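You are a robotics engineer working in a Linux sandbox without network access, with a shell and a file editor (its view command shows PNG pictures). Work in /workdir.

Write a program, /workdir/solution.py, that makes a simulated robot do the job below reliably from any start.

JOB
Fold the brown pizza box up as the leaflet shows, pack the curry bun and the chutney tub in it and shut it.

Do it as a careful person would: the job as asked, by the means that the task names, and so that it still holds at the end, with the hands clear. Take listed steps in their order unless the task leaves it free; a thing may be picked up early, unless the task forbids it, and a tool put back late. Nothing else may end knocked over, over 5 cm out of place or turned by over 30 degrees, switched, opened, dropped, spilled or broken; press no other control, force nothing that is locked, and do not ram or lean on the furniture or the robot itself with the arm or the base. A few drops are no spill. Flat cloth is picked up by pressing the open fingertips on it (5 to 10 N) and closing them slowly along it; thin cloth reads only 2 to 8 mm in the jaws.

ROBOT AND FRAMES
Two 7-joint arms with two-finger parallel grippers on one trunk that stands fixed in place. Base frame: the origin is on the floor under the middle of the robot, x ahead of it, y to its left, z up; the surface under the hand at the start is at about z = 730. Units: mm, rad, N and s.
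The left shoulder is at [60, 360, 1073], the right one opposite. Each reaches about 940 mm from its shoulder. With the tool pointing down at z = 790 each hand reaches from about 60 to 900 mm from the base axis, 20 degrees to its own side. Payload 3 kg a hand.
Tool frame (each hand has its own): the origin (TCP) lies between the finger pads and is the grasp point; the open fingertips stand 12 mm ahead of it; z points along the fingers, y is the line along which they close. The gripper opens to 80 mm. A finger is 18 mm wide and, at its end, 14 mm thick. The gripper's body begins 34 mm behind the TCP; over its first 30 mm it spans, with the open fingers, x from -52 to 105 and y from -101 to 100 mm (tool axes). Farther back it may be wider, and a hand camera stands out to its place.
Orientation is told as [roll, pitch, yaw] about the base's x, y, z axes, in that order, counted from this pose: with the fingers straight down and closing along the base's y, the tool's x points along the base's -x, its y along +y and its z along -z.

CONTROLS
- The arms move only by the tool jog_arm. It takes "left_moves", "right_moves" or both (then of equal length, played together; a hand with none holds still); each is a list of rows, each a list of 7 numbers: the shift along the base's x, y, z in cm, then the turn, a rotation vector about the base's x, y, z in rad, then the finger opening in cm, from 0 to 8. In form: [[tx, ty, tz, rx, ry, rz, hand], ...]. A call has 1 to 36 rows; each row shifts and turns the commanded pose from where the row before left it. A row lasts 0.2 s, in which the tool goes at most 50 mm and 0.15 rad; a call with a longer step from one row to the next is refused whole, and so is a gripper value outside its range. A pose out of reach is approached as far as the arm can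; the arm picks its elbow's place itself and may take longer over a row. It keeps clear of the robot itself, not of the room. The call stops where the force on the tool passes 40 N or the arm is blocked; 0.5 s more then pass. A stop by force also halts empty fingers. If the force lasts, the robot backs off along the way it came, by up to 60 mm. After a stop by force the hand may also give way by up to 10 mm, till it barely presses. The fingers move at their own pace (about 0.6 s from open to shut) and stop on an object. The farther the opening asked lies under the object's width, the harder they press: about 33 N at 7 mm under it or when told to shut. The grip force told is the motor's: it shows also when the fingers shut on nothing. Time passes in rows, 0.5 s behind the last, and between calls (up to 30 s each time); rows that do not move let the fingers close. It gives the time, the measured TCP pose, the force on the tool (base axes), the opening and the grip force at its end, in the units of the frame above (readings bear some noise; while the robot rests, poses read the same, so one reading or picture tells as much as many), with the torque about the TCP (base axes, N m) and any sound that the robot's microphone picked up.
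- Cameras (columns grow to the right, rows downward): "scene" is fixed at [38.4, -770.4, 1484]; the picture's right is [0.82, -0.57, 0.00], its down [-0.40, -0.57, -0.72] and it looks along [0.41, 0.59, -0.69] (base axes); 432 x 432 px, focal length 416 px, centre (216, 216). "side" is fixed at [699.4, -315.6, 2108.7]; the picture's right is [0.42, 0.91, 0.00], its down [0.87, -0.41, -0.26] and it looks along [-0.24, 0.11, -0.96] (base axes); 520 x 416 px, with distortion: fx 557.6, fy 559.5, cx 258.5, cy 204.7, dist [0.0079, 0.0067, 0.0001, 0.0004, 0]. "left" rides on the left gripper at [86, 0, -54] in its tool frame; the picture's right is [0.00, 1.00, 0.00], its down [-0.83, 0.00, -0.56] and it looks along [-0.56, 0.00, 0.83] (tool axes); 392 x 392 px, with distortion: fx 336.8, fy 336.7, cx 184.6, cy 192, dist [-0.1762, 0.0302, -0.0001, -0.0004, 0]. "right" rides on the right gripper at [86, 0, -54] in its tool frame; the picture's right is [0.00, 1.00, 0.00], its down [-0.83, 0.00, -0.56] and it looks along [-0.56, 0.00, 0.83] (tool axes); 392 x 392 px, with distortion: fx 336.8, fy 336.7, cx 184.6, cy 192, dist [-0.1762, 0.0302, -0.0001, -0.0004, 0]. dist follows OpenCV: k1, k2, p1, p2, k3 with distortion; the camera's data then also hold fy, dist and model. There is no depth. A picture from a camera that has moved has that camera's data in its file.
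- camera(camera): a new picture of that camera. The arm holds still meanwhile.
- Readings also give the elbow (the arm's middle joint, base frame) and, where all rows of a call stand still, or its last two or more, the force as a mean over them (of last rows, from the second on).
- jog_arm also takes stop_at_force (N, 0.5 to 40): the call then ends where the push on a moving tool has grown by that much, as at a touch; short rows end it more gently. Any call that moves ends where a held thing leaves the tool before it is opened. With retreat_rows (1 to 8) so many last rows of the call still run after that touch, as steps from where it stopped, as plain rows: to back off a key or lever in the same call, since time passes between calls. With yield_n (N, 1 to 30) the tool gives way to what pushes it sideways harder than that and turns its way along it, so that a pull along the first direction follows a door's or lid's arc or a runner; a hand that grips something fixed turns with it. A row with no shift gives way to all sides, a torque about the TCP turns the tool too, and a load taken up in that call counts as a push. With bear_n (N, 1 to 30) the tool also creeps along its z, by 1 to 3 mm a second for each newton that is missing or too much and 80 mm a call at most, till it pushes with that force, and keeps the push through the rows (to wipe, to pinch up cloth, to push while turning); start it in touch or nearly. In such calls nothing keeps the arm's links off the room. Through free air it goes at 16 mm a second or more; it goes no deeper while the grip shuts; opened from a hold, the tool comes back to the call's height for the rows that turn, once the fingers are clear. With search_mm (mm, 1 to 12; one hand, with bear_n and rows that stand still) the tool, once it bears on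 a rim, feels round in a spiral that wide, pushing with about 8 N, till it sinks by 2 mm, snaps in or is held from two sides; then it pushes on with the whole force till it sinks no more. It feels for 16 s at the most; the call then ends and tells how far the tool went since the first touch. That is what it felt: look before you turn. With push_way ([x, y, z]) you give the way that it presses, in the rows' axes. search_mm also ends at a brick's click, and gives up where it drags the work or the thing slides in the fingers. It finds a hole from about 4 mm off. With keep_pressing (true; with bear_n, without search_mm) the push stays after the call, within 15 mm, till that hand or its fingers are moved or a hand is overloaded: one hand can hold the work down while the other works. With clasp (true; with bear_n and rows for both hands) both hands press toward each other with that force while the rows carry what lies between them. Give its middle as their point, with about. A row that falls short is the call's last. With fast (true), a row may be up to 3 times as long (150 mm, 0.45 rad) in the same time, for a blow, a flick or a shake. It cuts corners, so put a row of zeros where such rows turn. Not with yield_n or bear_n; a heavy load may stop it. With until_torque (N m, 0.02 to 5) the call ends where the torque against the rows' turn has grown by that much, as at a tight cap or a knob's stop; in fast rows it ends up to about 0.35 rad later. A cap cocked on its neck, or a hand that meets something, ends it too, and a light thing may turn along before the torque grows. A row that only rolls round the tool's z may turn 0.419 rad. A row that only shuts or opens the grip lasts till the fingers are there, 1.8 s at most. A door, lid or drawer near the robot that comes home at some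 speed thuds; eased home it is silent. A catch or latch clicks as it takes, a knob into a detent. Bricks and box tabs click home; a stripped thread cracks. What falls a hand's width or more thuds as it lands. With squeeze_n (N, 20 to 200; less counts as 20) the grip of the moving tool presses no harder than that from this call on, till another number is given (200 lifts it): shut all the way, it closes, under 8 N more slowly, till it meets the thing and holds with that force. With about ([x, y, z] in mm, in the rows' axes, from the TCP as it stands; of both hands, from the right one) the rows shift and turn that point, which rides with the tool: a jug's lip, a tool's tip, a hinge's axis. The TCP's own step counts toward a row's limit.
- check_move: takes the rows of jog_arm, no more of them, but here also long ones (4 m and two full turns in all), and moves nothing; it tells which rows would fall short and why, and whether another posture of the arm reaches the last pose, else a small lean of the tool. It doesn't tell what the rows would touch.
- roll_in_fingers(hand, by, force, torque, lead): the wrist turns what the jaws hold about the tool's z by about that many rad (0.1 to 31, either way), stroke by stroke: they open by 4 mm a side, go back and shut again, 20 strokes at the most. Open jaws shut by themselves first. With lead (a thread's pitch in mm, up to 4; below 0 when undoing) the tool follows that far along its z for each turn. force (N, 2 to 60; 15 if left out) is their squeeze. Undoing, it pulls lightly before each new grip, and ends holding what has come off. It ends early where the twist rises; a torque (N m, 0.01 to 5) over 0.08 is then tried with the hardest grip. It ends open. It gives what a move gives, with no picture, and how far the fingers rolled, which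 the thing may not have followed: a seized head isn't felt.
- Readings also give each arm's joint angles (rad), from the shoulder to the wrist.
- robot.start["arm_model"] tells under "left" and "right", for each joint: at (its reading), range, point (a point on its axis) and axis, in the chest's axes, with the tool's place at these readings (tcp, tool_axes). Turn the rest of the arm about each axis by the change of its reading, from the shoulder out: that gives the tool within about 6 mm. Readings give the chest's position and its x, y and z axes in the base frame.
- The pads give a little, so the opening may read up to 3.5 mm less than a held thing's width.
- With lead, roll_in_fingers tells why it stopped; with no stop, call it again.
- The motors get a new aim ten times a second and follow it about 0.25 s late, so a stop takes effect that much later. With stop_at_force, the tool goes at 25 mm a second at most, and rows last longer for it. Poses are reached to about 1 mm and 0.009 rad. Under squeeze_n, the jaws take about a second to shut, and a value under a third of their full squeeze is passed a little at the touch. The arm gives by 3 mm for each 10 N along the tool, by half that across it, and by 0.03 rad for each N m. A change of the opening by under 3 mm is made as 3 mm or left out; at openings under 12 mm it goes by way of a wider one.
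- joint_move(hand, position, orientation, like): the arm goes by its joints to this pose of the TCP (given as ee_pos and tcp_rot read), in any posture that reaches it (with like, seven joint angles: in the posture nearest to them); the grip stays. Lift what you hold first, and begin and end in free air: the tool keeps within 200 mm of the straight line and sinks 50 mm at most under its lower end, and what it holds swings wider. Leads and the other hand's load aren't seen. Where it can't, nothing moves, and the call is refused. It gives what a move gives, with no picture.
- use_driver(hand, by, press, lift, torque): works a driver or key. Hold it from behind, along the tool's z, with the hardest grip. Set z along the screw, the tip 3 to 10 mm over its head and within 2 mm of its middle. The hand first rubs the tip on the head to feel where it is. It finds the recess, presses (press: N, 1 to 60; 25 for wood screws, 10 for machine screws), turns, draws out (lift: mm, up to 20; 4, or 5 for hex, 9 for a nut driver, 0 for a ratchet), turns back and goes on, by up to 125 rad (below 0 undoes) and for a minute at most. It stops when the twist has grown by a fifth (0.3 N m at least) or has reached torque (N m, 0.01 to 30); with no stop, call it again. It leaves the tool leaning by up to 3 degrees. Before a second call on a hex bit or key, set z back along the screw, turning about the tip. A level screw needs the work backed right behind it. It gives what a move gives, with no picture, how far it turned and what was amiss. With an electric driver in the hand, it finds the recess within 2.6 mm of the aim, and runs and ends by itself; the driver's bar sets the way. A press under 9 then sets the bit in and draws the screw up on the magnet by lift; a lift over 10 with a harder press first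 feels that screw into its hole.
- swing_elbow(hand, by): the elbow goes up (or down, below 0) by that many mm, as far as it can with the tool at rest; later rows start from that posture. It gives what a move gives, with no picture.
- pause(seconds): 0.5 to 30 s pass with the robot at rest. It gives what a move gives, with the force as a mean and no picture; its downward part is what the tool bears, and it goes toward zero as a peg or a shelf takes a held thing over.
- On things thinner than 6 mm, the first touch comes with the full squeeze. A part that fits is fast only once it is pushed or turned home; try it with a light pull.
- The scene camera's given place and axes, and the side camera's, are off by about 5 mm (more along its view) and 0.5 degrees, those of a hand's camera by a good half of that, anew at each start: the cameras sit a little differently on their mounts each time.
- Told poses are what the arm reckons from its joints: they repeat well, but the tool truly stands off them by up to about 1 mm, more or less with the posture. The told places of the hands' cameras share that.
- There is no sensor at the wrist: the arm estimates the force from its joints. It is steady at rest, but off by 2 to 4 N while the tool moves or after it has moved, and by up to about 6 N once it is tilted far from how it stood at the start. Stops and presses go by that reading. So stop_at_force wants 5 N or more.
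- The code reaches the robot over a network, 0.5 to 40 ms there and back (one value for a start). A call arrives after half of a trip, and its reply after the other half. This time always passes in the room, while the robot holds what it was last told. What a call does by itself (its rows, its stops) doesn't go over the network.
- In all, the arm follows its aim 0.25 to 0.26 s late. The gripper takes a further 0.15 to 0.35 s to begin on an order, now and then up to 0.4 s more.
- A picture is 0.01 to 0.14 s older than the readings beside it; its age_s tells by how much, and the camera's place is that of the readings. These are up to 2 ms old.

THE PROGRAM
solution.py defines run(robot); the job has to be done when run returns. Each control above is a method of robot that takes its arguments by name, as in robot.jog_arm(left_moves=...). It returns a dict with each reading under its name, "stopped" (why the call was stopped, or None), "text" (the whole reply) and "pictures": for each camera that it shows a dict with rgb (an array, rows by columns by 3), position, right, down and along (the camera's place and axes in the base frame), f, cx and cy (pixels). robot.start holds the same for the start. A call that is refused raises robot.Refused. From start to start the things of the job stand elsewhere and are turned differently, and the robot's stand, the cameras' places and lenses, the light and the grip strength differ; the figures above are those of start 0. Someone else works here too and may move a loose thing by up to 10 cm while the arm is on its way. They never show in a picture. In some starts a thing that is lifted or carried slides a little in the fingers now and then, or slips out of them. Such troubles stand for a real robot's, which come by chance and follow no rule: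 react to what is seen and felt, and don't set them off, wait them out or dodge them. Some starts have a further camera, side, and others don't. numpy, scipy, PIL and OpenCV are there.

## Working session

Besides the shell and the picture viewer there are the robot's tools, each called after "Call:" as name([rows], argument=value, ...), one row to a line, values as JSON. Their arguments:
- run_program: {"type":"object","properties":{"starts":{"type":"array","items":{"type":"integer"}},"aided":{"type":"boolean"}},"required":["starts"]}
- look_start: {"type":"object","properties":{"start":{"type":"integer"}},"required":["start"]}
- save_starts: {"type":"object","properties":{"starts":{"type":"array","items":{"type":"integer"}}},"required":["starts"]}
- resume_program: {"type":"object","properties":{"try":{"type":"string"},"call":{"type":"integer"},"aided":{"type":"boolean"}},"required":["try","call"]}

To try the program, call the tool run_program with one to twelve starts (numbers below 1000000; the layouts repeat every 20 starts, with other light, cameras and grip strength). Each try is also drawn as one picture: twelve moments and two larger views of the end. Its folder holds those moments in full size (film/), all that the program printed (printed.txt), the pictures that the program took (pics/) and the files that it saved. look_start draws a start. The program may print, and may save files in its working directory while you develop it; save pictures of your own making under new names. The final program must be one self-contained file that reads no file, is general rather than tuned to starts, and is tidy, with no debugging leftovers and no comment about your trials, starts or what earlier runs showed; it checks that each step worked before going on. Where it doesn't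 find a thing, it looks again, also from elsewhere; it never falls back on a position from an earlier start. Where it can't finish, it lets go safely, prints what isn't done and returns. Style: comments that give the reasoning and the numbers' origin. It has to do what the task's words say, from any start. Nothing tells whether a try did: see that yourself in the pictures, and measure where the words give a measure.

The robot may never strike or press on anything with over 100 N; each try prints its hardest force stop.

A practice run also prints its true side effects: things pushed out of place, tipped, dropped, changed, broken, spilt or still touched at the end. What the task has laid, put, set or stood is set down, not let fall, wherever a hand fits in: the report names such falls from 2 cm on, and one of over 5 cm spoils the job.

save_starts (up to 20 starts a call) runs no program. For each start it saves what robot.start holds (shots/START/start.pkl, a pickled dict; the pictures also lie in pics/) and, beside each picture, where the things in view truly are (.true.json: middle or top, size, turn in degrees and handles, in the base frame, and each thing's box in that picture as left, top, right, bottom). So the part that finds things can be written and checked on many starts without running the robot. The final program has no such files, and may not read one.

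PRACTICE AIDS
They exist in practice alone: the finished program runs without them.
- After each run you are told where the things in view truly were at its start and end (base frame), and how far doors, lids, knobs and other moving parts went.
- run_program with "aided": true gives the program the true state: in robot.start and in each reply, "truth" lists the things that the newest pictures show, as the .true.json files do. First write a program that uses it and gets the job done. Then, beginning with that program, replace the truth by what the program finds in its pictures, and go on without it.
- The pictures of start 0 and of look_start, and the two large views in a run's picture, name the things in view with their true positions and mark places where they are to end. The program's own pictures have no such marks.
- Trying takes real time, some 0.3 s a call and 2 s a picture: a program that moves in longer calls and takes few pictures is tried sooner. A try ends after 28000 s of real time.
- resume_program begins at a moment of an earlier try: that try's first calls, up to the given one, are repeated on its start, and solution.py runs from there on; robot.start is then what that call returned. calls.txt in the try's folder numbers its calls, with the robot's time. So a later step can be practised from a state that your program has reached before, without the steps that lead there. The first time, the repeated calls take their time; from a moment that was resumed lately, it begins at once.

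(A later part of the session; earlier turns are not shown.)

```bash
cd /workdir; cat dev/wrap.py dev/devjob.py | head -150; awk '/== fold the front wall/,/== lock the inner/' runs/092_start21*/log.txt | grep -v " cam " | cut -c1-190 | head -70
```

```text
# ---- development harness (never part of the final program)
import pickle as _pickle, base64 as _b64, traceback as _tb, time as _time
np.set_printoptions(precision=1, suppress=True, linewidth=200)
_LOG = open('log.txt', 'w', buffering=1)
def log(*a): print(*a, file=_LOG)
_SHORT = {'left side':'Ls','right side':'Rs','left front ear':'Lfe','right front ear':'Rfe','left back ear':'Lbe','right back ear':'Rbe','front wall':'fw','wall top':'wt','inner wall':'iw','back wall':'bw','lid':'lid','left lid wing':'Lw','right lid wing':'Rw','lid flap':'fl'}
class Spy:
    """Passes calls on, and logs each with the truth if there is any."""
    def __init__(s, robot, n=0):
        s._r = robot; s.start = robot.start; s.Refused = robot.Refused; s.n = n; s.seen = {}; s.hands = None; s.shots = []; s.truth = {}; s.t0 = _time.time(); s.low = -540
    def __getattr__(s, name):
        def call(**kw):
            import sys
            s.n += 1
            f = sys._getframe(1); who = []
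            while f:
                n = f.f_code.co_name
                if not n.startswith(('_', '<')) and n not in ('go', 'fly', 'shift', 'jaws', 'fly_together', 'run', 'call'): who.append(n)
                f = f.f_back
            try: r = getattr(s._r, name)(**kw)
            except Exception as e:
                log(f'[{s.n}] {name} REFUSED {e}'); raise
            s.note(name, kw, r, who[0] if who else '')
            return r
        return call
    def note(s, name, kw, r, who):
        out = f'[{s.n}] {who}'
        H = s.hands
        if name == 'camera':
            s.shots.append({'n': s.n, 'cam': kw['camera'], 'pic': r['pictures'][kw['camera']], 'truth': r.get('truth'), 'reading': {k: v for k, v in H.reading.items() if k not in ('pictures', 'truth', 'text', 'arm_model')}})
            out += ' cam ' + kw['camera']
        elif H is not None and 'left_ee_pos' in r:
            old = H.reading; H.reading = r
            for h in (LEFT, RIGHT):
                if h + '_moves' in kw or kw.get('hand') == h or np.linalg.norm(H.force(h)) > 9:
                    out += ' %s(%.1f %.1f %.1f) F(%.0f %.0f %.0f)' % (h[0].upper(), *H.tip(h), *H.force(h))
                    if r[h + '_grip_force'] > 0.8 and r[h + '_opening'] > 1: out += ' g%.1f/%.1fN' % (r[h + '_opening'], r[h + '_grip_force'])
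            H.reading = old
        if 'right_elbow' in r and r['right_elbow'][1] < s.low - 15: s.low = r['right_elbow'][1]; out += ' ELBOW %.0f' % s.low
        if r.get('truth'): s.truth.update({t['name']: t for t in r['truth']})
        for k, v in _SHORT.items():
            t = s.truth.get('brown pizza box ' + k)
            if t and abs(t['now'] - s.seen.get(v, 0)) > 2.2: s.seen[v] = t['now']; out += f" {v}={t['now']:.0f}"
        for k, v in (('brown pizza box', 'box'), ('curry bun', 'bun'), ('chutney tub', 'tub'), ('serving board', 'board'), ('pizza box leaflet', 'leaf')):
            t = s.truth.get(k)
            if t:
                now = np.array(t['centre'] + [(t['yaw'] + (360 if v == 'box' else 180)) % 360 - 180, t['tilt']])
                if v not in s.seen or np.abs(now - s.seen[v]).max() > 1.5: s.seen[v] = now; out += ' %s<%.0f %.0f %.0f %.0f/%.0f>' % (v, *now)
        if r.get('stopped'): out += ' STOP ' + r['stopped'][:110]
        for k in r:
            if 'out of reach' in k: out += ' SHORT ' + r[k][:110]
        for l in r.get('text', '').split('\n'):
            if l and not l.startswith(('left', 'right', 'chest', 'time', 'stop')) and name != 'camera': out += ' | ' + l[:80]
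        log(out)
    def dump(s):
        for d in s.shots: d['pic'] = dict(d['pic']); d['pic']['rgb'] = cv2.imencode('.png', np.asarray(d['pic']['rgb']))[1].tobytes()
        _pickle.dump(s.shots, open('shots.pkl', 'wb'))
        log('real time %.0f s' % (_time.time() - s.t0))


_TN = {'left side':('side',1),'right side':('side',-1),'left front ear':('ear',1,1),'right front ear':('ear',-1,1),'left back ear':('ear',1,-1),'right back ear':('ear',-1,-1),'front wall':'front wall','wall top':'wall top','inner wall':'inner wall','back wall':'back wall','lid':'lid','left lid wing':('wing',1),'right lid wing':('wing',-1),'lid flap':'flap'}
_SN = {v: _SHORT[k] for k, v in _TN.items()}
_fit_box = fit_box
def fit_box(*a, **k):
    r = _fit_box(*a, **k); DevJob.share = r[1]; return r
class DevJob(Job):
    def true_box(s):
        T = s.robot.truth; b = T.get('brown pizza box')
        if b: return Box({'x': b['centre'][0], 'y': b['centre'][1], 'yaw': (b['yaw'] + 360) % 360 - 180., **{v: float(T['brown pizza box ' + k]['now']) for k, v in _TN.items() if 'brown pizza box ' + k in T}})
    def fit(s, box, pictures, changed=None):
        changed = changed or {}; t0 = _time.process_time(); err = None
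        s.robot.fits.append({'n': s.robot.n, 'count': len(pictures), 'box': dict(box.values), 'changed': changed, 'cams': {h: (c.gains, c.offset.copy()) for h, c in s.cameras.items()}})
        try: Job.fit(s, box, pictures, changed)
        except Failed as e: err = e
        s.report(changed, t0)
        if TRUST and s.true_box():
            T = s.true_box(); s.believe(T.but({k: 0.0 for k in PANELS if abs(T[k]) < 2.5 and not box[k]}))
        elif err: raise err
    def report(s, changed=(), t0=None):
        T = s.true_box(); out = '    fit %.2f' % DevJob.share + (' %.1fs' % (_time.process_time() - t0) if t0 else '')
        if T:
            d = s.box.place - T.place; out += ' err(%.1f %.1f %.1f)' % (*(turn_z(-T['yaw'])[:2, :2] @ d[:2]), d[2])
            out += ''.join(' %s %.0f/%.0f' % (_SN[k], s.box[k], T[k]) for k in _SN if k in changed or abs(s.box[k] - T[k]) > 6)
        else: out += ' at(%.1f %.1f %.1f)' % tuple(s.box.place) + ''.join(' %s %.0f' % (_SN[k], s.box[k]) for k in changed)
        log(out)
    def survey(s):
        Job.survey(s); s.report(); log('    spot', s.free_spot((170, 215), 9999), s.free_spot((152, 137), 775), 'edge', s.room[1], {t.name: p for t, p in s.last_seen.items()}, [c.offset * [1, 1, 1, 57, 57, 57] for c in s.cameras.values()])
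    def attempt(s, name, step):
        if s.skip:
            s.skip = name != STATE['name']; return True
        if s.stop: return False
        log('==', name, 't=%.0f' % s.hands.reading['time'], 'elbows', [np.array(s.hands.reading[h + '_elbow']).round() for h in (LEFT, RIGHT)])
        def logged():
            try: step()
            except Exception as e: log('!!', name, repr(e)[:300]); raise
        ok = Job.attempt(s, name, logged)
        st = {'name': name, 'n': s.robot.n, 'box': s.box.values, 'held': s.held, 'seen': {t.name: p for t, p in s.last_seen.items()}, 'cams': {h: c.__dict__ for h, c in s.cameras.items()},
              'hands': {k: v for k, v in s.hands.__dict__.items() if k not in ('robot', 'reading')}, 'reading': {k: v for k, v in s.hands.reading.items() if k not in ('pictures', 'truth', 'arm_model')}, 'spy': s.robot.seen,
              'extra': {k: v for k, v in s.__dict__.items() if k not in ('robot', 'hands', 'cameras', 'box', 'held', 'last_seen', 'skip', 'stop')}}
        _pickle.dump(st, open('state_%s.pkl' % name.replace(' ', '_'), 'wb'))
        s.stop = bool(UNTIL and UNTIL in name)
        return ok
def run(robot):
    global STATE
    if robot.start['time'] < 1: STATE = None
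    spy = Spy(robot); job = DevJob(spy); spy.hands = job.hands; job.skip = bool(STATE); job.stop = False; spy.fits = []
    if TRIES: job.TRIES = TRIES
    if STATE:
        spy.n = STATE['n']; spy.seen = STATE['spy']; job.box = Box(STATE['box']); job.held = STATE['held']; job.last_seen = {t: STATE['seen'][t.name] for t in (BUN, TUB)}
        job.hands.__dict__.update(STATE["hands"]); job.hands.reading = STATE['reading']; job.__dict__.update(STATE['extra'])
        for h, c in STATE['cams'].items(): job.cameras[h].__dict__.update(c)
    try: job.work()
    except Exception: log(_tb.format_exc()); raise
    finally:
        spy.dump(); _pickle.dump(spy.fits, open('fits.pkl', 'wb'))
== fold the front wall up t=214 elbows [array([ 154.,  348., 1385.]), array([ 335., -445., 1226.])]
[121] press R(1.1 -64.0 2.9) F(-2 -6 25)
[122] press R(1.1 -64.0 2.9) F(-2 -7 28)
[123] descend L(-29.2 184.9 10.9) F(0 -2 -0) R(1.1 -63.8 2.9) F(-2 -7 29)
[124] drag_up L(-28.1 184.0 2.2) F(-1 -1 5) R(1.2 -63.7 2.9) F(-2 -7 28)
[125] drag_up L(-28.1 174.8 2.1) F(-2 7 7) R(1.2 -63.8 2.9) F(-1 -7 28)
[126] drag_up L(-27.9 174.1 1.9) F(-2 16 9) R(1.2 -63.8 2.9) F(-1 -7 28)
[127] drag_up L(-27.8 173.6 1.9) F(-3 19 10) g79.6/1.1N R(1.3 -63.9 2.9) F(-1 -7 28)
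[128] drag_up L(-28.2 139.0 64.6) F(1 -1 -2) R(1.4 -64.9 3.1) F(-1 -7 29)
[129] drag_up L(-28.6 187.7 37.2) F(-0 -0 -1) R(1.4 -64.8 3.1) F(-1 -8 30)
[130] rise L(-28.6 188.4 75.0) F(0 0 -1) R(1.4 -64.7 3.1) F(-1 -7 30)
[131] look_from L(0.4 169.7 169.9) F(-1 -1 1) R(1.5 -64.6 3.1) F(0 -6 30)
    fit 0.97 0.3s err(-1.0 2.0 0.4) Rbe 88/76 fw -0/1
[133] descend L(-28.5 184.5 10.5) F(0 -0 -1) R(1.8 -63.7 3.1) F(-0 -6 30)
[134] drag_up L(-28.7 184.1 2.4) F(-2 1 5) R(1.8 -63.6 3.1) F(0 -6 29)
[135] drag_up L(-28.1 174.6 2.1) F(-1 7 5) R(1.8 -63.6 3.1) F(0 -6 29)
[136] drag_up L(-28.0 173.9 1.9) F(-2 16 7) g80.0/1.6N R(1.8 -63.6 3.1) F(0 -6 29)
[137] drag_up L(-27.9 173.7 1.9) F(-1 19 7) g80.0/1.5N R(1.8 -63.7 3.1) F(0 -7 29)
[138] drag_up L(-28.3 139.0 65.8) F(-0 -1 -1) R(1.8 -64.2 3.1) F(-0 -7 29)
[139] drag_up L(-29.0 187.6 37.3) F(2 -2 1) R(1.9 -64.1 3.1) F(-0 -8 30)
[140] rise L(-28.8 187.5 74.9) F(1 -1 -1) R(1.9 -64.0 3.1) F(-0 -7 30)
[141] look_from L(0.1 169.4 170.2) F(-1 -1 -1) R(1.9 -63.9 3.1) F(0 -6 28)
    fit 0.93 0.3s err(-0.2 1.4 0.5) Rbe 88/76 fw -0/0
[143] descend L(-28.5 185.8 9.6) F(1 -0 -1) R(1.0 -63.2 3.1) F(0 -6 28)
[144] drag_up L(-28.2 183.9 2.2) F(-0 -0 4) R(1.0 -63.1 3.1) F(0 -6 28)
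[145] drag_up L(-28.3 175.2 2.1) F(-2 9 6) R(1.0 -63.1 3.1) F(1 -6 28)
[146] drag_up L(-28.4 174.3 1.8) F(-3 17 7) R(1.0 -63.1 3.1) F(1 -7 28) box<441 -33 731 1/0>
[147] drag_up L(-28.3 173.9 1.8) F(-2 19 7) g80.0/2.0N R(1.0 -63.3 3.1) F(0 -7 28)
[148] drag_up L(-28.4 138.9 65.9) F(1 -1 -1) R(1.1 -63.8 3.1) F(0 -8 29) wt=3
[149] drag_up L(-28.4 187.3 37.9) F(0 -1 -1) R(1.1 -63.7 3.1) F(-0 -8 30)
[150] rise L(-28.4 187.4 75.0) F(1 -0 0) R(1.1 -63.6 3.1) F(0 -7 29)
[151] look_from L(-0.1 169.3 170.7) F(2 -1 -1) R(1.1 -63.4 3.1) F(1 -7 29)
    fit 0.89 0.3s err(-1.4 1.6 0.3) Rbe 88/76 fw 1/1
[153] descend L(-29.0 185.2 10.0) F(0 -1 1) R(1.5 -63.5 3.1) F(-0 -7 30)
[154] drag_up L(-28.1 184.4 2.0) F(0 2 6) R(1.5 -63.4 3.1) F(1 -6 28)
[155] drag_up L(-28.1 174.8 1.9) F(-3 8 6) R(1.5 -63.3 3.1) F(1 -6 28)
[156] drag_up L(-28.0 174.2 2.3) F(-2 15 7) g79.6/1.3N R(1.5 -63.4 3.1) F(1 -6 28)
[157] drag_up L(-28.0 173.5 2.2) F(-2 20 8) g80.0/2.0N R(1.5 -63.5 3.1) F(1 -7 28)
[158] drag_up L(-27.8 139.3 65.1) F(1 -1 -1) R(1.6 -64.0 3.1) F(0 -10 27)
[159] drag_up L(-27.9 187.8 38.0) F(2 -2 -1) R(1.6 -63.9 3.1) F(0 -10 27)
[160] rise L(-28.5 188.2 75.0) F(1 -2 -1) R(1.6 -63.8 3.1) F(0 -9 27)
[161] look_from L(0.0 169.2 170.7) F(1 -0 -1) R(1.6 -63.7 3.1) F(1 -8 25)
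    fit 0.82 0.4s err(-1.2 1.6 0.3) Rbe 88/76 fw 1/1
[163] press R(1.5 -63.5 3.1) F(0 -9 29)
[164] descend L(-28.9 185.4 9.9) F(0 -1 -0) R(1.5 -63.4 3.1) F(0 -9 29)
[165] drag_up L(-28.2 183.6 2.3) F(0 1 4) R(1.5 -63.3 3.1) F(1 -9 29)
[166] drag_up L(-27.9 174.9 2.3) F(-2 9 6) R(1.5 -63.2 3.1) F(1 -9 29)
[167] drag_up L(-27.8 174.1 2.0) F(-1 16 7) g80.0/1.6N R(1.5 -63.3 3.1) F(1 -9 29)
[168] drag_up L(-27.8 173.8 2.0) F(-3 20 8) g80.0/1.9N R(1.5 -63.3 3.1) F(0 -9 29)
[169] drag_up L(-28.1 139.2 65.2) F(2 -1 -1) R(1.4 -63.6 3.1) F(-0 -9 29)
[170] drag_up L(-28.3 187.9 37.3) F(-0 -1 -0) R(1.4 -63.5 3.1) F(-1 -11 30)
[171] rise L(-29.1 188.4 75.3) F(1 -1 -0) R(1.4 -63.5 3.1) F(0 -9 29)
[172] look_from L(0.8 170.1 169.8) F(-1 0 -1) R(1.4 -63.3 3.1) F(0 -6 28)
    fit 0.95 0.3s err(-1.5 2.4 0.2) Rbe 88/76 fw 1/1
[174] descend L(-28.7 184.3 10.0) F(1 -0 -1) R(1.8 -64.1 3.1) F(-1 -8 30)
[175] drag_up L(-28.3 184.0 2.0) F(-1 1 5) R(1.8 -64.1 3.1) F(-0 -7 29)
[176] drag_up L(-28.7 174.3 2.2) F(-3 7 5) R(1.8 -64.0 3.1) F(-0 -7 29)
[177] drag_up L(-28.8 173.4 1.9) F(-3 15 6) g79.6/1.6N R(1.8 -64.0 3.1) F(-0 -8 29)
[178] drag_up L(-28.7 173.1 2.0) F(-4 18 7) g80.0/1.2N R(1.8 -64.1 3.1) F(-0 -8 29)
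[179] drag_up L(-29.5 139.1 65.5) F(1 -1 -0) R(1.9 -64.5 3.1) F(-1 -9 31)
[180] drag_up L(-29.0 187.7 37.6) F(-0 -0 0) R(1.8 -64.4 2.9) F(-0 -8 29)
[181] rise L(-28.9 188.1 75.1) F(1 -1 -1) R(1.8 -64.4 2.9) F(-0 -8 29)
[182] look_from L(0.2 170.2 170.3) F(1 -1 -2) R(1.8 -64.3 2.9) F(1 -9 29)
    fit 0.89 0.3s err(-1.0 1.7 0.2) Rbe 88/76 fw 1/1
!! fold the front wall up Failed('its edge does not come off the table')
[184] open_up R(-0.7 -64.0 3.2) F(1 -1 0)
[185] lift L(-0.2 170.8 170.4) F(-0 -0 -1) R(-0.5 -64.2 60.3) F(0 -1 1)
[186] lift L(0.2 209.6 170.2) F(1 -1 -1) R(-0.5 -104.5 120.3) F(-0 -1 0)
[187] go_home L(435.2 179.0 200.2) F(1 -1 -0) R(441.6 -135.3 199.4) F(1 -2 -0)
[188] go_home L(469.6 60.0 200.1) F(0 -0 -2) R(480.7 -369.2 200.0) F(1 -1 -2)
```

```bash
cd /workdir; for d in runs/092_start*; do echo "--- $(basename $d)"; awk '/== fold the front wall/,/== lock the inner/' $d/log.txt | grep -E "drag_up|fit|!!" | awk '/drag_up/{n++; if(n==1||n==4||n==5){s=s" "$3" "$4" "$5" "$6" "$7" "$8; if(n==5){for(i=9;i<=NF;i++) if($i ~ /^(fw|wt|iw)=/) s=s" "$i}}} /fit/{if(s!="")print s, "|", $4,$5,$6, $(NF-1), $NF; s=""; n=0} /!!/{print "FAIL"}'; done
```

```text
--- 092_start21
 L(-28.1 184.0 2.2) F(-1 -1 5) L(-27.8 173.6 1.9) F(-3 19 10) L(-28.2 139.0 64.6) F(1 -1 -2) | err(-1.0 2.0 0.4) fw -0/1
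 L(-28.7 184.1 2.4) F(-2 1 5) L(-27.9 173.7 1.9) F(-1 19 7) L(-28.3 139.0 65.8) F(-0 -1 -1) | err(-0.2 1.4 0.5) fw -0/0
 L(-28.2 183.9 2.2) F(-0 -0 4) L(-28.3 173.9 1.8) F(-2 19 7) L(-28.4 138.9 65.9) F(1 -1 -1) wt=3 | err(-1.4 1.6 0.3) fw 1/1
 L(-28.1 184.4 2.0) F(0 2 6) L(-28.0 173.5 2.2) F(-2 20 8) L(-27.8 139.3 65.1) F(1 -1 -1) | err(-1.2 1.6 0.3) fw 1/1
 L(-28.2 183.6 2.3) F(0 1 4) L(-27.8 173.8 2.0) F(-3 20 8) L(-28.1 139.2 65.2) F(2 -1 -1) | err(-1.5 2.4 0.2) fw 1/1
 L(-28.3 184.0 2.0) F(-1 1 5) L(-28.7 173.1 2.0) F(-4 18 7) L(-29.5 139.1 65.5) F(1 -1 -0) | err(-1.0 1.7 0.2) fw 1/1
FAIL
 L(-29.5 183.4 2.5) F(0 1 4) L(-28.8 173.8 2.3) F(-2 21 8) L(-29.1 140.1 65.3) F(-1 3 0) fw=27 wt=33 iw=12 | err(-0.4 1.8 0.5) wt 0/12
--- 092_start22
 L(-28.0 184.0 2.3) F(-1 -1 4) L(-27.5 176.3 2.2) F(-0 18 9) L(-28.4 140.5 66.3) F(1 -1 1) wt=2 | err(0.0 -1.7 -0.4) fw 0/0
 L(-28.2 183.7 2.3) F(-1 3 5) L(-27.4 176.2 2.0) F(-3 21 10) L(-28.8 140.4 66.1) F(1 -1 -1) | err(1.0 -1.6 -0.1) fw 2/1
 L(-28.4 184.2 2.4) F(-1 -1 4) L(-28.2 176.2 2.3) F(-5 19 11) L(-28.4 141.7 65.6) F(1 3 -2) fw=27 wt=32 iw=13 | err(1.4 -1.7 -0.1) wt 0/12
--- 092_start23
--- 092_start25
 L(-28.2 183.7 2.3) F(-1 -0 6) L(-27.3 175.1 2.0) F(-3 20 12) L(-28.2 140.3 65.9) F(1 -0 -1) | err(2.1 -0.5 0.1) fw -1/1
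 L(-28.1 183.6 2.3) F(-0 -0 5) L(-27.2 175.7 2.0) F(-2 19 9) L(-28.8 140.8 66.0) F(1 -0 -2) | err(2.5 -0.9 0.0) fw -0/0
 L(-28.6 184.2 2.2) F(1 1 5) L(-28.3 175.9 2.0) F(-2 20 9) L(-29.0 141.0 66.0) F(2 1 -2) wt=2 | err(1.6 -0.5 -0.1) fw 0/1
 L(-28.6 183.0 2.4) F(0 1 4) L(-27.7 176.0 2.1) F(-3 22 10) L(-29.4 140.2 66.5) F(2 1 -1) | err(2.3 -0.3 -0.2) fw 0/0
 L(-29.0 184.2 2.1) F(0 -1 5) L(-27.9 176.4 2.2) F(-2 20 11) L(-28.5 142.6 65.4) F(0 2 -1) fw=27 wt=31 iw=12 | err(1.5 -1.1 -0.2) wt 0/11
--- 092_start27
 L(-28.3 183.5 2.5) F(1 1 4) L(-27.3 176.8 2.1) F(-1 18 7) L(-28.2 141.4 66.7) F(2 1 -2) | err(0.4 -2.3 0.1) fw 0/1
 L(-29.1 184.1 2.5) F(-1 1 5) L(-28.5 178.0 2.0) F(-2 20 9) L(-28.8 143.2 66.0) F(1 4 -2) fw=28 wt=31 iw=14 | err(-0.6 -4.2 0.1) wt 0/11
--- 092_start28
 L(-28.3 183.7 2.6) F(-0 2 6) L(-26.9 173.9 2.2) F(-2 19 10) L(-27.9 139.5 66.0) F(1 -1 2) | err(0.8 0.8 0.3) fw -1/0
 L(-28.4 183.9 2.3) F(-1 2 8) L(-27.8 173.8 2.3) F(-5 21 11) L(-28.1 139.6 65.2) F(2 0 0) | err(-0.2 1.2 0.2) fw -0/-0
 L(-28.3 184.3 2.4) F(-0 3 9) L(-27.8 174.8 2.1) F(-5 21 15) L(-28.4 140.3 64.8) F(1 0 0) wt=2 | err(-0.5 0.1 0.2) fw -0/0
 L(-28.4 183.9 2.6) F(1 1 6) L(-27.7 174.3 2.6) F(-2 19 10) L(-28.5 140.9 65.9) F(1 1 0) | err(0.2 1.0 0.3) fw 0/-0
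 L(-28.3 184.4 2.4) F(1 1 6) L(-27.3 174.5 2.3) F(-1 19 10) L(-27.6 140.3 65.9) F(1 2 -0) | err(0.1 0.6 0.3) fw 0/-0
 L(-27.9 183.4 2.5) F(-0 2 9) L(-28.0 174.5 2.5) F(-3 21 11) L(-28.1 141.3 65.6) F(1 3 2) fw=27 wt=32 iw=12 | err(-0.2 -0.4 0.2) wt 0/11
FAIL
--- 092_start29
 L(-28.7 184.0 2.1) F(0 0 5) L(-27.3 175.5 1.8) F(-2 18 9) L(-28.7 140.8 65.4) F(0 -1 0) | err(0.8 -0.8 0.1) fw -1/0
 L(-28.5 183.9 2.1) F(-2 -0 5) L(-27.3 175.3 1.9) F(-3 20 12) L(-28.2 140.9 65.5) F(0 -0 -1) | err(0.2 -0.1 0.0) fw -1/-0
 L(-28.7 184.0 2.2) F(-4 -1 5) L(-28.1 175.8 1.8) F(-4 20 9) L(-28.9 141.2 66.1) F(-1 -0 -1) | err(0.5 -0.4 -0.2) fw -0/-0
 L(-28.8 183.0 2.3) F(-2 -1 5) L(-27.1 175.6 2.4) F(-2 21 9) L(-29.0 140.5 66.8) F(-1 -0 0) wt=3 | err(1.3 -0.6 -0.2) fw 0/-0
 L(-28.2 183.8 2.0) F(-1 -1 5) L(-28.1 176.6 1.9) F(-4 22 12) L(-28.5 140.6 66.1) F(-1 -1 -1) | err(0.2 -0.0 -0.2) fw -0/-0
 L(-28.7 184.5 2.3) F(-1 0 5) L(-28.2 175.9 2.2) F(-3 20 10) L(-28.8 141.9 65.6) F(0 2 -1) fw=27 wt=32 iw=12 | err(0.4 -1.7 -0.2) wt 0/12
FAIL
--- 092_start31
 L(-28.1 183.7 2.1) F(0 1 3) L(-27.4 175.9 2.0) F(-4 19 8) L(-28.5 140.7 66.4) F(-0 1 -2) | err(0.6 -1.5 0.5) fw -1/1
 L(-28.9 183.4 2.4) F(-2 -0 4) L(-27.5 176.6 2.1) F(-3 20 8) L(-27.6 141.1 66.9) F(-1 0 -1) | err(0.8 -1.5 0.4) fw -0/0
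 L(-28.2 184.2 2.3) F(-3 4 4) L(-27.0 176.7 2.1) F(-4 21 7) L(-28.1 141.6 67.2) F(-1 0 -1) wt=2 | err(0.2 -1.6 0.4) fw -0/0
 L(-28.3 183.1 2.3) F(-2 2 5) L(-27.6 176.5 2.0) F(-4 21 8) L(-28.0 141.2 66.6) F(-3 0 -1) | err(0.0 -1.7 0.3) fw 0/0
 L(-28.9 183.2 2.2) F(-2 1 4) L(-29.1 176.9 2.0) F(-6 20 13) L(-29.0 142.8 65.7) F(-2 3 -1) fw=28 wt=30 iw=14 | err(0.3 -2.5 0.3) wt 0/11
--- 092_start34
 L(-28.1 183.5 2.1) F(-0 1 4) L(-27.2 175.4 1.9) F(-4 19 9) L(-28.2 140.4 65.6) F(-1 -0 -1) | err(-0.6 -0.6 -0.1) fw -1/0
 L(-28.2 184.3 2.1) F(-0 2 4) L(-27.8 176.3 1.9) F(-5 20 10) L(-28.9 141.8 65.6) F(-0 1 -0) | err(-0.7 -0.6 -0.0) fw -0/0
 L(-28.5 184.0 2.1) F(-0 2 4) L(-27.9 176.5 1.8) F(-4 21 10) L(-28.8 141.9 66.0) F(1 1 -1) wt=2 | err(-0.6 -0.7 -0.0) fw -0/-0
 L(-28.7 183.1 2.1) F(0 1 4) L(-28.7 176.7 1.8) F(-6 21 14) L(-28.5 143.1 65.8) F(1 4 1) fw=28 wt=30 iw=12 | err(-0.9 -1.8 -0.2) wt 0/11
--- 092_start37
 L(-27.8 183.4 2.4) F(-1 -1 3) L(-27.3 173.9 2.3) F(-3 18 10) L(-28.9 139.6 65.4) F(1 -0 -2) | err(0.8 0.8 0.4) fw -1/1
 L(-28.4 184.2 2.4) F(-3 1 7) L(-28.0 174.3 2.2) F(-5 21 13) L(-28.9 140.8 64.6) F(1 -0 -2) | err(1.2 0.7 0.4) fw -1/1
 L(-29.0 183.6 2.7) F(0 -0 5) L(-27.7 173.9 2.3) F(-3 19 9) L(-29.1 139.8 66.4) F(0 -1 -1) | err(1.4 0.8 0.4) fw -0/0
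 L(-28.3 184.2 2.7) F(1 0 5) L(-27.9 173.6 2.3) F(-6 21 9) L(-28.8 139.2 65.9) F(0 -1 -0) | err(0.6 0.1 0.1) fw -1/0
 L(-28.6 184.0 2.7) F(-0 1 6) L(-28.6 174.5 2.3) F(-3 19 9) L(-29.6 139.9 65.7) F(-0 -0 -2) wt=2 | err(0.7 -0.3 -0.2) fw -0/0
 L(-27.8 183.3 2.3) F(0 -0 4) L(-27.2 175.1 2.4) F(-3 21 11) L(-28.2 140.3 66.2) F(1 -1 -2) | err(0.4 0.6 -0.1) fw -0/0
FAIL
 L(-29.2 183.9 2.9) F(0 -0 4) L(-27.7 173.0 2.5) F(-1 17 5) L(-29.7 139.2 66.4) F(-0 -1 -0) | err(0.4 0.2 0.1) fw 0/0
 L(-28.0 183.5 2.8) F(-0 -1 4) L(-27.2 174.3 2.4) F(-4 19 10) L(-28.3 139.6 65.9) F(-0 -1 -1) | err(0.8 -0.8 -0.2) fw 0/0
 L(-28.4 183.6 2.7) F(0 -1 5) L(-27.4 175.1 2.6) F(-3 19 10) L(-28.5 140.8 66.5) F(0 -1 -2) | err(0.1 0.1 -0.4) fw 0/-0
 L(-28.6 184.3 2.5) F(0 -0 4) L(-28.2 174.8 2.5) F(-5 20 14) L(-28.7 141.8 65.2) F(1 3 0) fw=27 wt=31 iw=12 | err(1.4 -0.5 -0.1) wt 0/11
--- 092_start40
 L(-28.5 183.8 2.2) F(-1 2 6) L(-27.2 175.4 2.1) F(-3 19 10) L(-28.8 139.8 66.2) F(2 2 -1) | err(-1.3 -1.6 -0.1) fw -1/0
 L(-28.4 183.5 1.9) F(1 3 8) L(-28.4 176.2 2.1) F(-2 21 13) L(-28.6 142.5 66.1) F(1 3 -0) | err(-2.0 -2.2 -0.3) fw -0/0
 L(-28.4 183.9 2.2) F(-0 2 4) L(-27.9 177.0 2.1) F(-7 21 12) L(-28.6 141.8 66.3) F(0 -1 -1) | err(-2.0 -1.3 -0.4) fw -1/0
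 L(-28.8 183.7 2.2) F(1 2 6) L(-28.4 177.3 1.9) F(-4 20 14) L(-29.5 142.3 66.5) F(-0 1 -1) | err(-2.3 -3.1 -0.8) fw -0/0
 L(-28.0 183.8 2.6) F(1 2 4) L(-27.3 177.6 2.3) F(-2 21 9) L(-28.1 142.7 67.0) F(-1 3 -1) | err(-1.4 -1.8 -0.5) fw -1/0
 L(-28.3 183.3 2.1) F(1 2 7) L(-28.5 177.6 2.0) F(-4 21 13) L(-28.8 142.1 65.4) F(-1 1 0) wt=3 | err(-0.7 -1.2 -0.5) fw -1/-0
FAIL
 L(-28.5 184.2 2.4) F(1 3 5) L(-27.5 175.2 2.1) F(-1 20 9) L(-29.5 140.9 66.0) F(-0 1 1) | err(-1.7 -1.5 -0.7) fw -0/0
 L(-28.2 184.0 2.2) F(0 2 5) L(-28.2 177.2 1.9) F(-4 21 13) L(-29.0 142.2 67.2) F(1 2 0) | err(-2.2 -2.6 -0.4) fw -1/0
 L(-28.1 184.7 2.5) F(-0 3 5) L(-27.9 177.7 2.3) F(-2 20 11) L(-27.9 144.3 66.6) F(1 5 1) fw=29 wt=29 iw=12 | err(-0.4 -0.4 -0.6) wt 0/10
--- 092_start58
 L(-28.5 184.2 2.4) F(-0 1 6) L(-27.7 172.7 2.1) F(-2 18 7) L(-28.2 139.4 64.7) F(1 0 1) | err(-0.3 1.1 0.7) fw -0/1
 L(-28.3 184.0 2.2) F(2 0 6) L(-27.9 172.9 2.0) F(-2 20 8) L(-28.1 139.3 64.6) F(0 0 1) wt=2 | err(0.5 1.0 0.4) fw 0/0
 L(-28.7 183.5 2.2) F(-0 1 4) L(-28.7 172.9 2.2) F(-4 21 8) L(-28.6 138.6 64.9) F(-0 1 1) | err(0.5 0.7 0.5) fw 0/0
 L(-28.6 184.2 2.2) F(0 1 5) L(-28.1 173.3 2.2) F(-1 20 6) L(-28.0 140.6 65.3) F(0 2 -0) fw=26 wt=31 iw=13 | err(-0.5 1.0 0.2) wt 0/11
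```

```bash
cd /workdir; ./lg 092_start23 "" 230 | sed -n '1,200p' | awk '/^    spot/ || /== move the blank/,/!! fold the back/' | grep -v "drag_up\|bend" | cut -c1-210 | tail -42; ./lg 092_start23 "spot|STOP" 300
```

```text
[69] release R(-4.7 -53.8 7.3) F(-0 1 -0)
[70] rise R(-4.2 -53.3 74.7) F(-0 2 -1)
[71] move_box R(74.6 -291.5 170.7) F(-0 2 1) board<439 205 736 143/0>
[72] descend L(-92.6 1.0 13.7) F(-1 -1 2)
[73] pinch_side L(-86.6 -0.8 9.4) F(-1 1 2)
[74] pinch_side L(-86.5 -0.9 9.4) F(-0 1 2) g2.8/24.7N Rs=90
[75] move_box R(16.3 -302.4 169.8) F(0 1 0)
[76] move_box L(297.8 -110.8 9.5) F(1 0 2) g2.8/24.4N box<384 -111 732 0/0> bun<408 176 757 140/0> tub<479 260 756 140/0>
[77] unpinch L(-86.4 -0.5 9.4) F(1 -0 2) Rs=70
[78] rise L(-86.3 -0.4 75.2) F(2 0 0)
[79] look_from L(-0.3 109.9 170.0) F(-0 0 1) R(15.9 -302.0 169.9) F(-0 2 -1)
    fit 0.99 0.3s err(1.2 -1.3 0.1)
== fold the far side up t=131 elbows [array([ 166.,  314., 1378.]), array([  -1., -603., 1282.])]
[82] look_from L(0.5 169.6 170.3) F(-0 -2 2) R(-1.0 -54.1 89.7) F(0 1 -0)
    fit 0.98 0.3s err(0.9 -0.1 0.2)
[85] hold R(0.4 -52.3 11.4) F(-2 1 2)
[86] hold R(0.4 -52.4 3.2) F(-2 -1 6)
[87] press R(0.4 -52.4 3.0) F(-4 -4 25)
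[88] press R(0.5 -52.4 3.0) F(-4 -5 29)
[89] descend L(96.2 52.5 10.1) F(-1 1 3) R(0.5 -52.3 3.0) F(-4 -5 29)
[96] rise L(100.1 53.8 75.1) F(-0 0 2) R(-1.7 -51.2 2.9) F(-6 -1 29)
[97] look_from L(-0.0 130.2 170.0) F(-1 0 2) R(-1.5 -51.1 2.9) F(-5 -1 29)
    fit 0.98 0.2s err(1.4 -0.2 0.3) Ls 16/16
[99] descend L(96.4 53.2 10.1) F(-2 -2 2) R(-0.0 -51.8 2.7) F(-5 0 30)
[101] wait L(31.2 53.1 33.8) F(8 2 6) g80.0/1.0N R(-0.2 -51.6 2.7) F(-6 -0 29)
[103] look_from L(79.6 130.0 170.3) F(-1 1 1) R(-0.0 -51.6 2.7) F(-4 0 28)
    fit 0.96 0.4s err(0.5 0.1 0.2) Ls 65/69
== fold the back ears in t=185 elbows [array([ 213.,  333., 1360.]), array([ 301., -479., 1258.])]
[105] release R(2.6 -53.8 7.2) F(-0 2 0)
[106] rise R(1.9 -53.7 75.3) F(-1 2 -2)
[107] look_from L(0.6 111.8 89.3) F(-0 0 2) R(13.1 -302.3 170.2) F(-0 1 -1) board<434 206 736 140/0>
    fit 0.99 0.3s err(0.8 -1.4 -0.1)
[110] hold L(-0.3 110.6 12.7) F(1 0 2)
[111] hold L(0.6 112.4 3.0) F(-0 2 12)
[112] press L(0.6 112.3 3.0) F(-1 3 16)
[113] press L(0.6 112.3 3.0) F(-1 4 18)
[114] fold_ears L(0.6 112.3 3.0) F(-1 3 18) R(-0.0 -169.9 25.1) F(-0 3 -2)
[115] fold_ears L(0.7 112.2 3.0) F(-1 2 18) R(86.7 -124.5 20.6) F(0 0 1)
[116] fold_ears L(0.7 111.9 3.0) F(-1 3 18) R(35.7 -63.2 24.2) F(-1 2 2) Lbe=149
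[117] fold_ears L(0.6 111.5 3.2) F(-0 2 17) R(54.7 -170.6 25.8) F(1 1 1) Ls=66 Lbe=75
[118] fold_ears L(0.7 111.5 3.2) F(-0 1 17) R(-77.5 -169.8 21.5) F(1 1 1) SHORT row 5 (row 5: the arm would meet the robot's body; short by 9.0 mm and 0.017 rad)
!! fold the back ears in Failed("right hand out of reach, approached as far as the arm can: row 5 (row 5: the arm would meet the robot's body; short by 9.0 mm and 0.017 rad)")
    spot [ 385.  -113.3] [405.  -73.3] edge 232.0 {'curry bun': array([407.8, 181.4,  27. ,  49.5]), 'chutney tub': array([481. , 261.1,  13.9, -14.9])} [array([-1.6,  1.9,  4.4,  0.4, -0. ,  0.2]), array([-1.4,  1.5, -0.9,  0.1,  0.1,  0.3])]
[36] drag_up L(-86.0 53.1 2.1) F(1 0 1) box<380 -84 731 -10/0> bun<411 174 757 141/0> tub<480 260 757 141/0> STOP stopped in row 2 (right hand): the force on the tool passed its limit at 40 N (the readings are from after the
```

```bash
cd /workdir; ls runs/092_start23*/ runs/092_start23*/film; cat tmp/study6.py; for s in 21 22 23 25 27 28 29 31 34 37 40 58; do echo -n "$s "; grep -m1 "spot" runs/092_start$s*/log.txt | cut -c1-70; done
```

```text
runs/092_start23/:
calls.txt
film
film.png
fits.pkl
log.txt
pics
printed.txt
shots.pkl
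solution.py
state_find_the_blank.pkl
state_fold_the_back_ears_in.pkl
state_fold_the_far_side_up.pkl
state_fold_the_near_side_up.pkl
state_move_the_blank_to_free_room.pkl

runs/092_start23/film:
00_0s.png
01_20s.png
02_37s.png
03_54s.png
04_72s.png
05_107s.png
06_120s.png
07_143s.png
08_181s.png
09_214s.png
10_253s.png
11_283s.png

def _setup(self):
    self.robot.truth.update({t['name']: t for t in self.robot.start['truth']})
    self.believe(Box(zip(Box.PLACE, self.true_box().place))); self.go_home()
    self.hands.fly_together({LEFT: self.view(LEFT, 170), RIGHT: self.view(RIGHT, -300)}); self.picture(RIGHT)
def _look(self, hands, changed=None):
    T = self.true_box(); self.believe(T.but({k: 0.0 for k in PANELS if abs(T[k]) < 2.5}))
DevJob.look = _look
class E2(Edge):
    def __init__(s, psi, lean, grip, tilt, corner, u=0):
        Edge.__init__(s, 'flap', RIGHT, (u, FLAP_V), (0, -1), FLAP_DEEP, bite=23)
        s.grip = grip; s.tool = turn_x(lean) @ turn_z(90 - psi) @ DOWN @ turn_x(tilt); s.corner = vec(*corner, 0)
    def finger(s, out, up, into=0.0, lean=0.0):
        return s.crease + out * s.outward + vec(0, 0, up + 0.5) - s.tool @ s.corner, s.tool
def _trial(self, name, edge):
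    hands, hand, depth = self.hands, edge.hand, edge.depth
    log('@@', name, 'tool y z-comp %.3f' % edge.tool[2, 1])
    self.hold(LEFT, -185); self.look(())
    self.descend(hand, *edge.finger(depth + 7, 8), edge.grip)
    hands.go(hand, *[edge.finger(depth + 6, up) for up in (2.5, *np.arange(1.6, -2.1, -0.9))], step=3)
    level = np.clip(hands.tip(hand)[2] - edge.finger(0, 0)[0][2], -1, 1)
    bite = [edge.against(0, into, -level - up) for into, up in ((-6, 0.8), (3.5, 0.8), (3.5, -2.5), (9, -2.5))]
    hands.go(hand, *bite, step=2.5)
    into = 9 + np.clip((edge.bite - hands.force(hand) @ edge.facing) / 2.5, -3, 4)
    hands.go(hand, edge.against(0, into, 2.5 - level), step=2.5)
    out = []
    def note():
        T = self.true_box(); tcp, tool = hands.pose(hand); c = hands.tip(hand) + hands.axes.T @ tool @ edge.corner; f = hands.force(hand)
        lean = math.degrees((hands.axes.T @ tool)[1, 2])
        out.append('(v%.1f w%.1f l%.1f N%.0f Z%.0f fl%.1f lid%.1f)' % (c[1], c[2], lean, -f[1], f[2], T['flap'], T['lid']))
    note()
    for angle in (6, 10, 14, 19):
        hands.go(hand, edge.against(angle, into + angle / 20, 2.5 - level), step=8); note()
    log('@@   ', ' '.join(out))
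    hands.go(hand, edge.finger(depth + 8, 12), step=20)
def _soft(self, name, edge):
    try: _trial(self, name, edge)
    except (Failed, self.robot.Refused) as e: log('!!', e); self.let_go(); self.go_home(); self.look(())
V = [('paddle +3.5', E2(0, 3.5, 14, 0, (-9, 0))), ('paddle 0', E2(0, 0, 14, 0, (-9, 0))), ('paddle -3', E2(0, -3, 14, 0, (-9, 0))),
     ('pad edge 20', E2(20, 0, 80, -2.5, (-9, -40), u=20)), ('pad edge -20', E2(-20, 0, 80, 2.5, (-9, 40), u=-20)),
     ('paddle 0 wide', E2(0, 0, 60, 0, (-9, 0))), ('outer edge 10', E2(10, 0, 14, 0, (-9, 21))), ('back', E2(90, 0, 14, 0, (0, 21)))]
Job.steps = lambda self: [('setup', lambda: _setup(self))] + [(n, lambda n=n, e=e: _soft(self, n, e)) for n, e in V]
21     spot [440.  -29.3] [440.   -9.3] edge 280.0 {'curry bun': array([ 
22     spot [ 440.  -121.7] [440.  -76.7] edge 330.0 {'curry bun': array(
23     spot [ 385.  -113.3] [405.  -73.3] edge 232.0 {'curry bun': array(
25     spot [ 435.  -191.6] [ 410.  -111.6] edge 234.0 {'curry bun': arra
27     spot [439.  -72.7] [439.  -72.7] edge 284.0 {'curry bun': array([5
28     spot [ 440.  -175.6] [430.  -95.6] edge 280.0 {'curry bun': array(
29     spot [ 437.  -142.1] [442.  -77.1] edge 282.0 {'curry bun': array(
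31     spot [ 400.  -114.3] [415.  -74.3] edge 234.0 {'curry bun': array(
34     spot [ 440.  -225.2] [ 385.  -125.2] edge 280.0 {'curry bun': arra
37     spot [ 442.  -201.4] [437.  -96.4] edge 332.0 {'curry bun': array(
40     spot [ 440.  -202.5] [ 385.  -127.5] edge 280.0 {'curry bun': arra
58     spot [390.   9.] [410.  34.] edge 230.0 {'curry bun': array([ 455.
```

```bash
cd /workdir; for s in 31 58; do echo "--- $s"; awk '/== lock the inner/,/!! lock/' runs/092_start$s*/log.txt | grep -v " cam " | cut -c1-230 | head -24; done
```

```text
--- 31
== lock the inner wall t=343 elbows [array([  61.,  239., 1376.]), array([ 296., -484., 1262.])]
[211] release R(-1.2 -62.7 8.3) F(0 -1 1)
[212] rise R(-1.1 -62.9 74.5) F(2 -2 -2)
[213] descend R(92.4 -64.5 14.2) F(0 -1 0)
[214] pinch_side R(85.5 -65.4 9.0) F(0 -2 0) Ls=65 Lbe=72 fw=43
[215] pinch_side R(85.6 -65.4 9.1) F(-1 -2 0) g2.7/21.9N Ls=90 Lfe=85 Rfe=56 fw=37
[216] tuck_inner_wall R(85.7 -65.4 9.0) F(-4 -5 19) g2.7/22.1N
[217] tuck_inner_wall L(-0.4 214.9 45.5) F(-1 0 1) R(85.9 -65.3 8.9) F(-4 -5 18) g2.7/21.9N
[218] tuck_inner_wall L(0.2 89.2 54.5) F(-0 8 6) R(86.3 -65.2 8.8) F(-2 -4 18) g2.9/21.7N Rs=74 Lfe=90 Rfe=123 fw=91 wt=64 iw=12
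[219] tuck_inner_wall R(86.8 -65.9 9.0) F(1 -4 -0) g2.9/22.3N
[220] unpinch R(86.1 -65.6 9.0) F(1 -2 1) box<399 -116 731 2/0>
[221] rise R(85.8 -65.9 74.2) F(1 1 -0)
[222] descend R(-82.4 -64.8 75.2) F(0 -2 -1) SHORT row 6 (row 6: the arm would meet the robot's body; short by 10.0 mm and 0.0 rad)
!! lock the inner wall Failed("right hand out of reach, approached as far as the arm can: row 6 (row 6: the arm would meet the robot's body; short by 10.0 mm and 0.0 rad)")
--- 58
== lock the inner wall t=293 elbows [array([ 132.,  476., 1370.]), array([ 348., -436., 1208.])]
[169] release R(-0.0 -65.6 6.7) F(1 1 0)
[170] rise R(-0.3 -65.9 74.8) F(-0 0 -0)
[171] descend R(91.9 -64.3 14.1) F(-2 0 -0)
[172] pinch_side R(86.7 -65.4 8.6) F(-1 1 1)
[173] pinch_side R(86.6 -65.4 8.8) F(-1 1 0) g2.5/36.6N Ls=89 Lfe=82 Rfe=53 fw=26 box<388 9 732 1/0>
[174] tuck_inner_wall R(86.7 -65.4 8.7) F(-4 -2 17) g2.5/37.4N
[175] tuck_inner_wall L(0.1 214.6 45.3) F(1 -1 -2) R(86.8 -65.2 8.6) F(-3 -1 18) g2.5/37.4N
[176] tuck_inner_wall L(0.7 87.7 54.6) F(2 4 7) R(86.9 -65.1 8.6) F(-4 -1 18) g2.5/36.6N Rs=74 Lfe=90 Rfe=120 fw=91 wt=63 iw=12
[177] tuck_inner_wall R(86.9 -65.4 8.7) F(-1 -0 2) g2.5/36.6N
[178] unpinch R(86.8 -65.4 8.8) F(-1 2 1)
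[179] rise R(86.3 -65.4 74.7) F(-1 1 -0)
[180] descend R(-91.8 -65.1 13.0) F(-1 1 0) wt=66 box<388 7 731 1/0>
[181] pinch_side R(-85.6 -64.9 9.7) F(-2 1 -0)
[182] pinch_side R(-86.1 -64.5 9.6) F(-2 1 -0) g2.5/37.1N Rs=90 Rfe=90 wt=69 iw=9
[183] tuck_inner_wall L(0.9 77.9 9.3) F(-1 -3 4) g30.4/1.6N wt=98 iw=57
[184] unpinch R(-85.7 -65.4 9.6) F(-0 1 1) iw=53 box<389 13 731 1/0>
[185] rise R(-86.5 -65.2 67.7) F(-2 1 0) SHORT row 4 (row 4: the arm would meet the other arm; short by 8.0 mm and 0.0 rad)
!! lock the inner wall Failed('right hand out of reach, approached as far as the arm can: row 4 (row 4: the arm would meet the other arm; short by 8.0 mm and 0.0 rad)')
```

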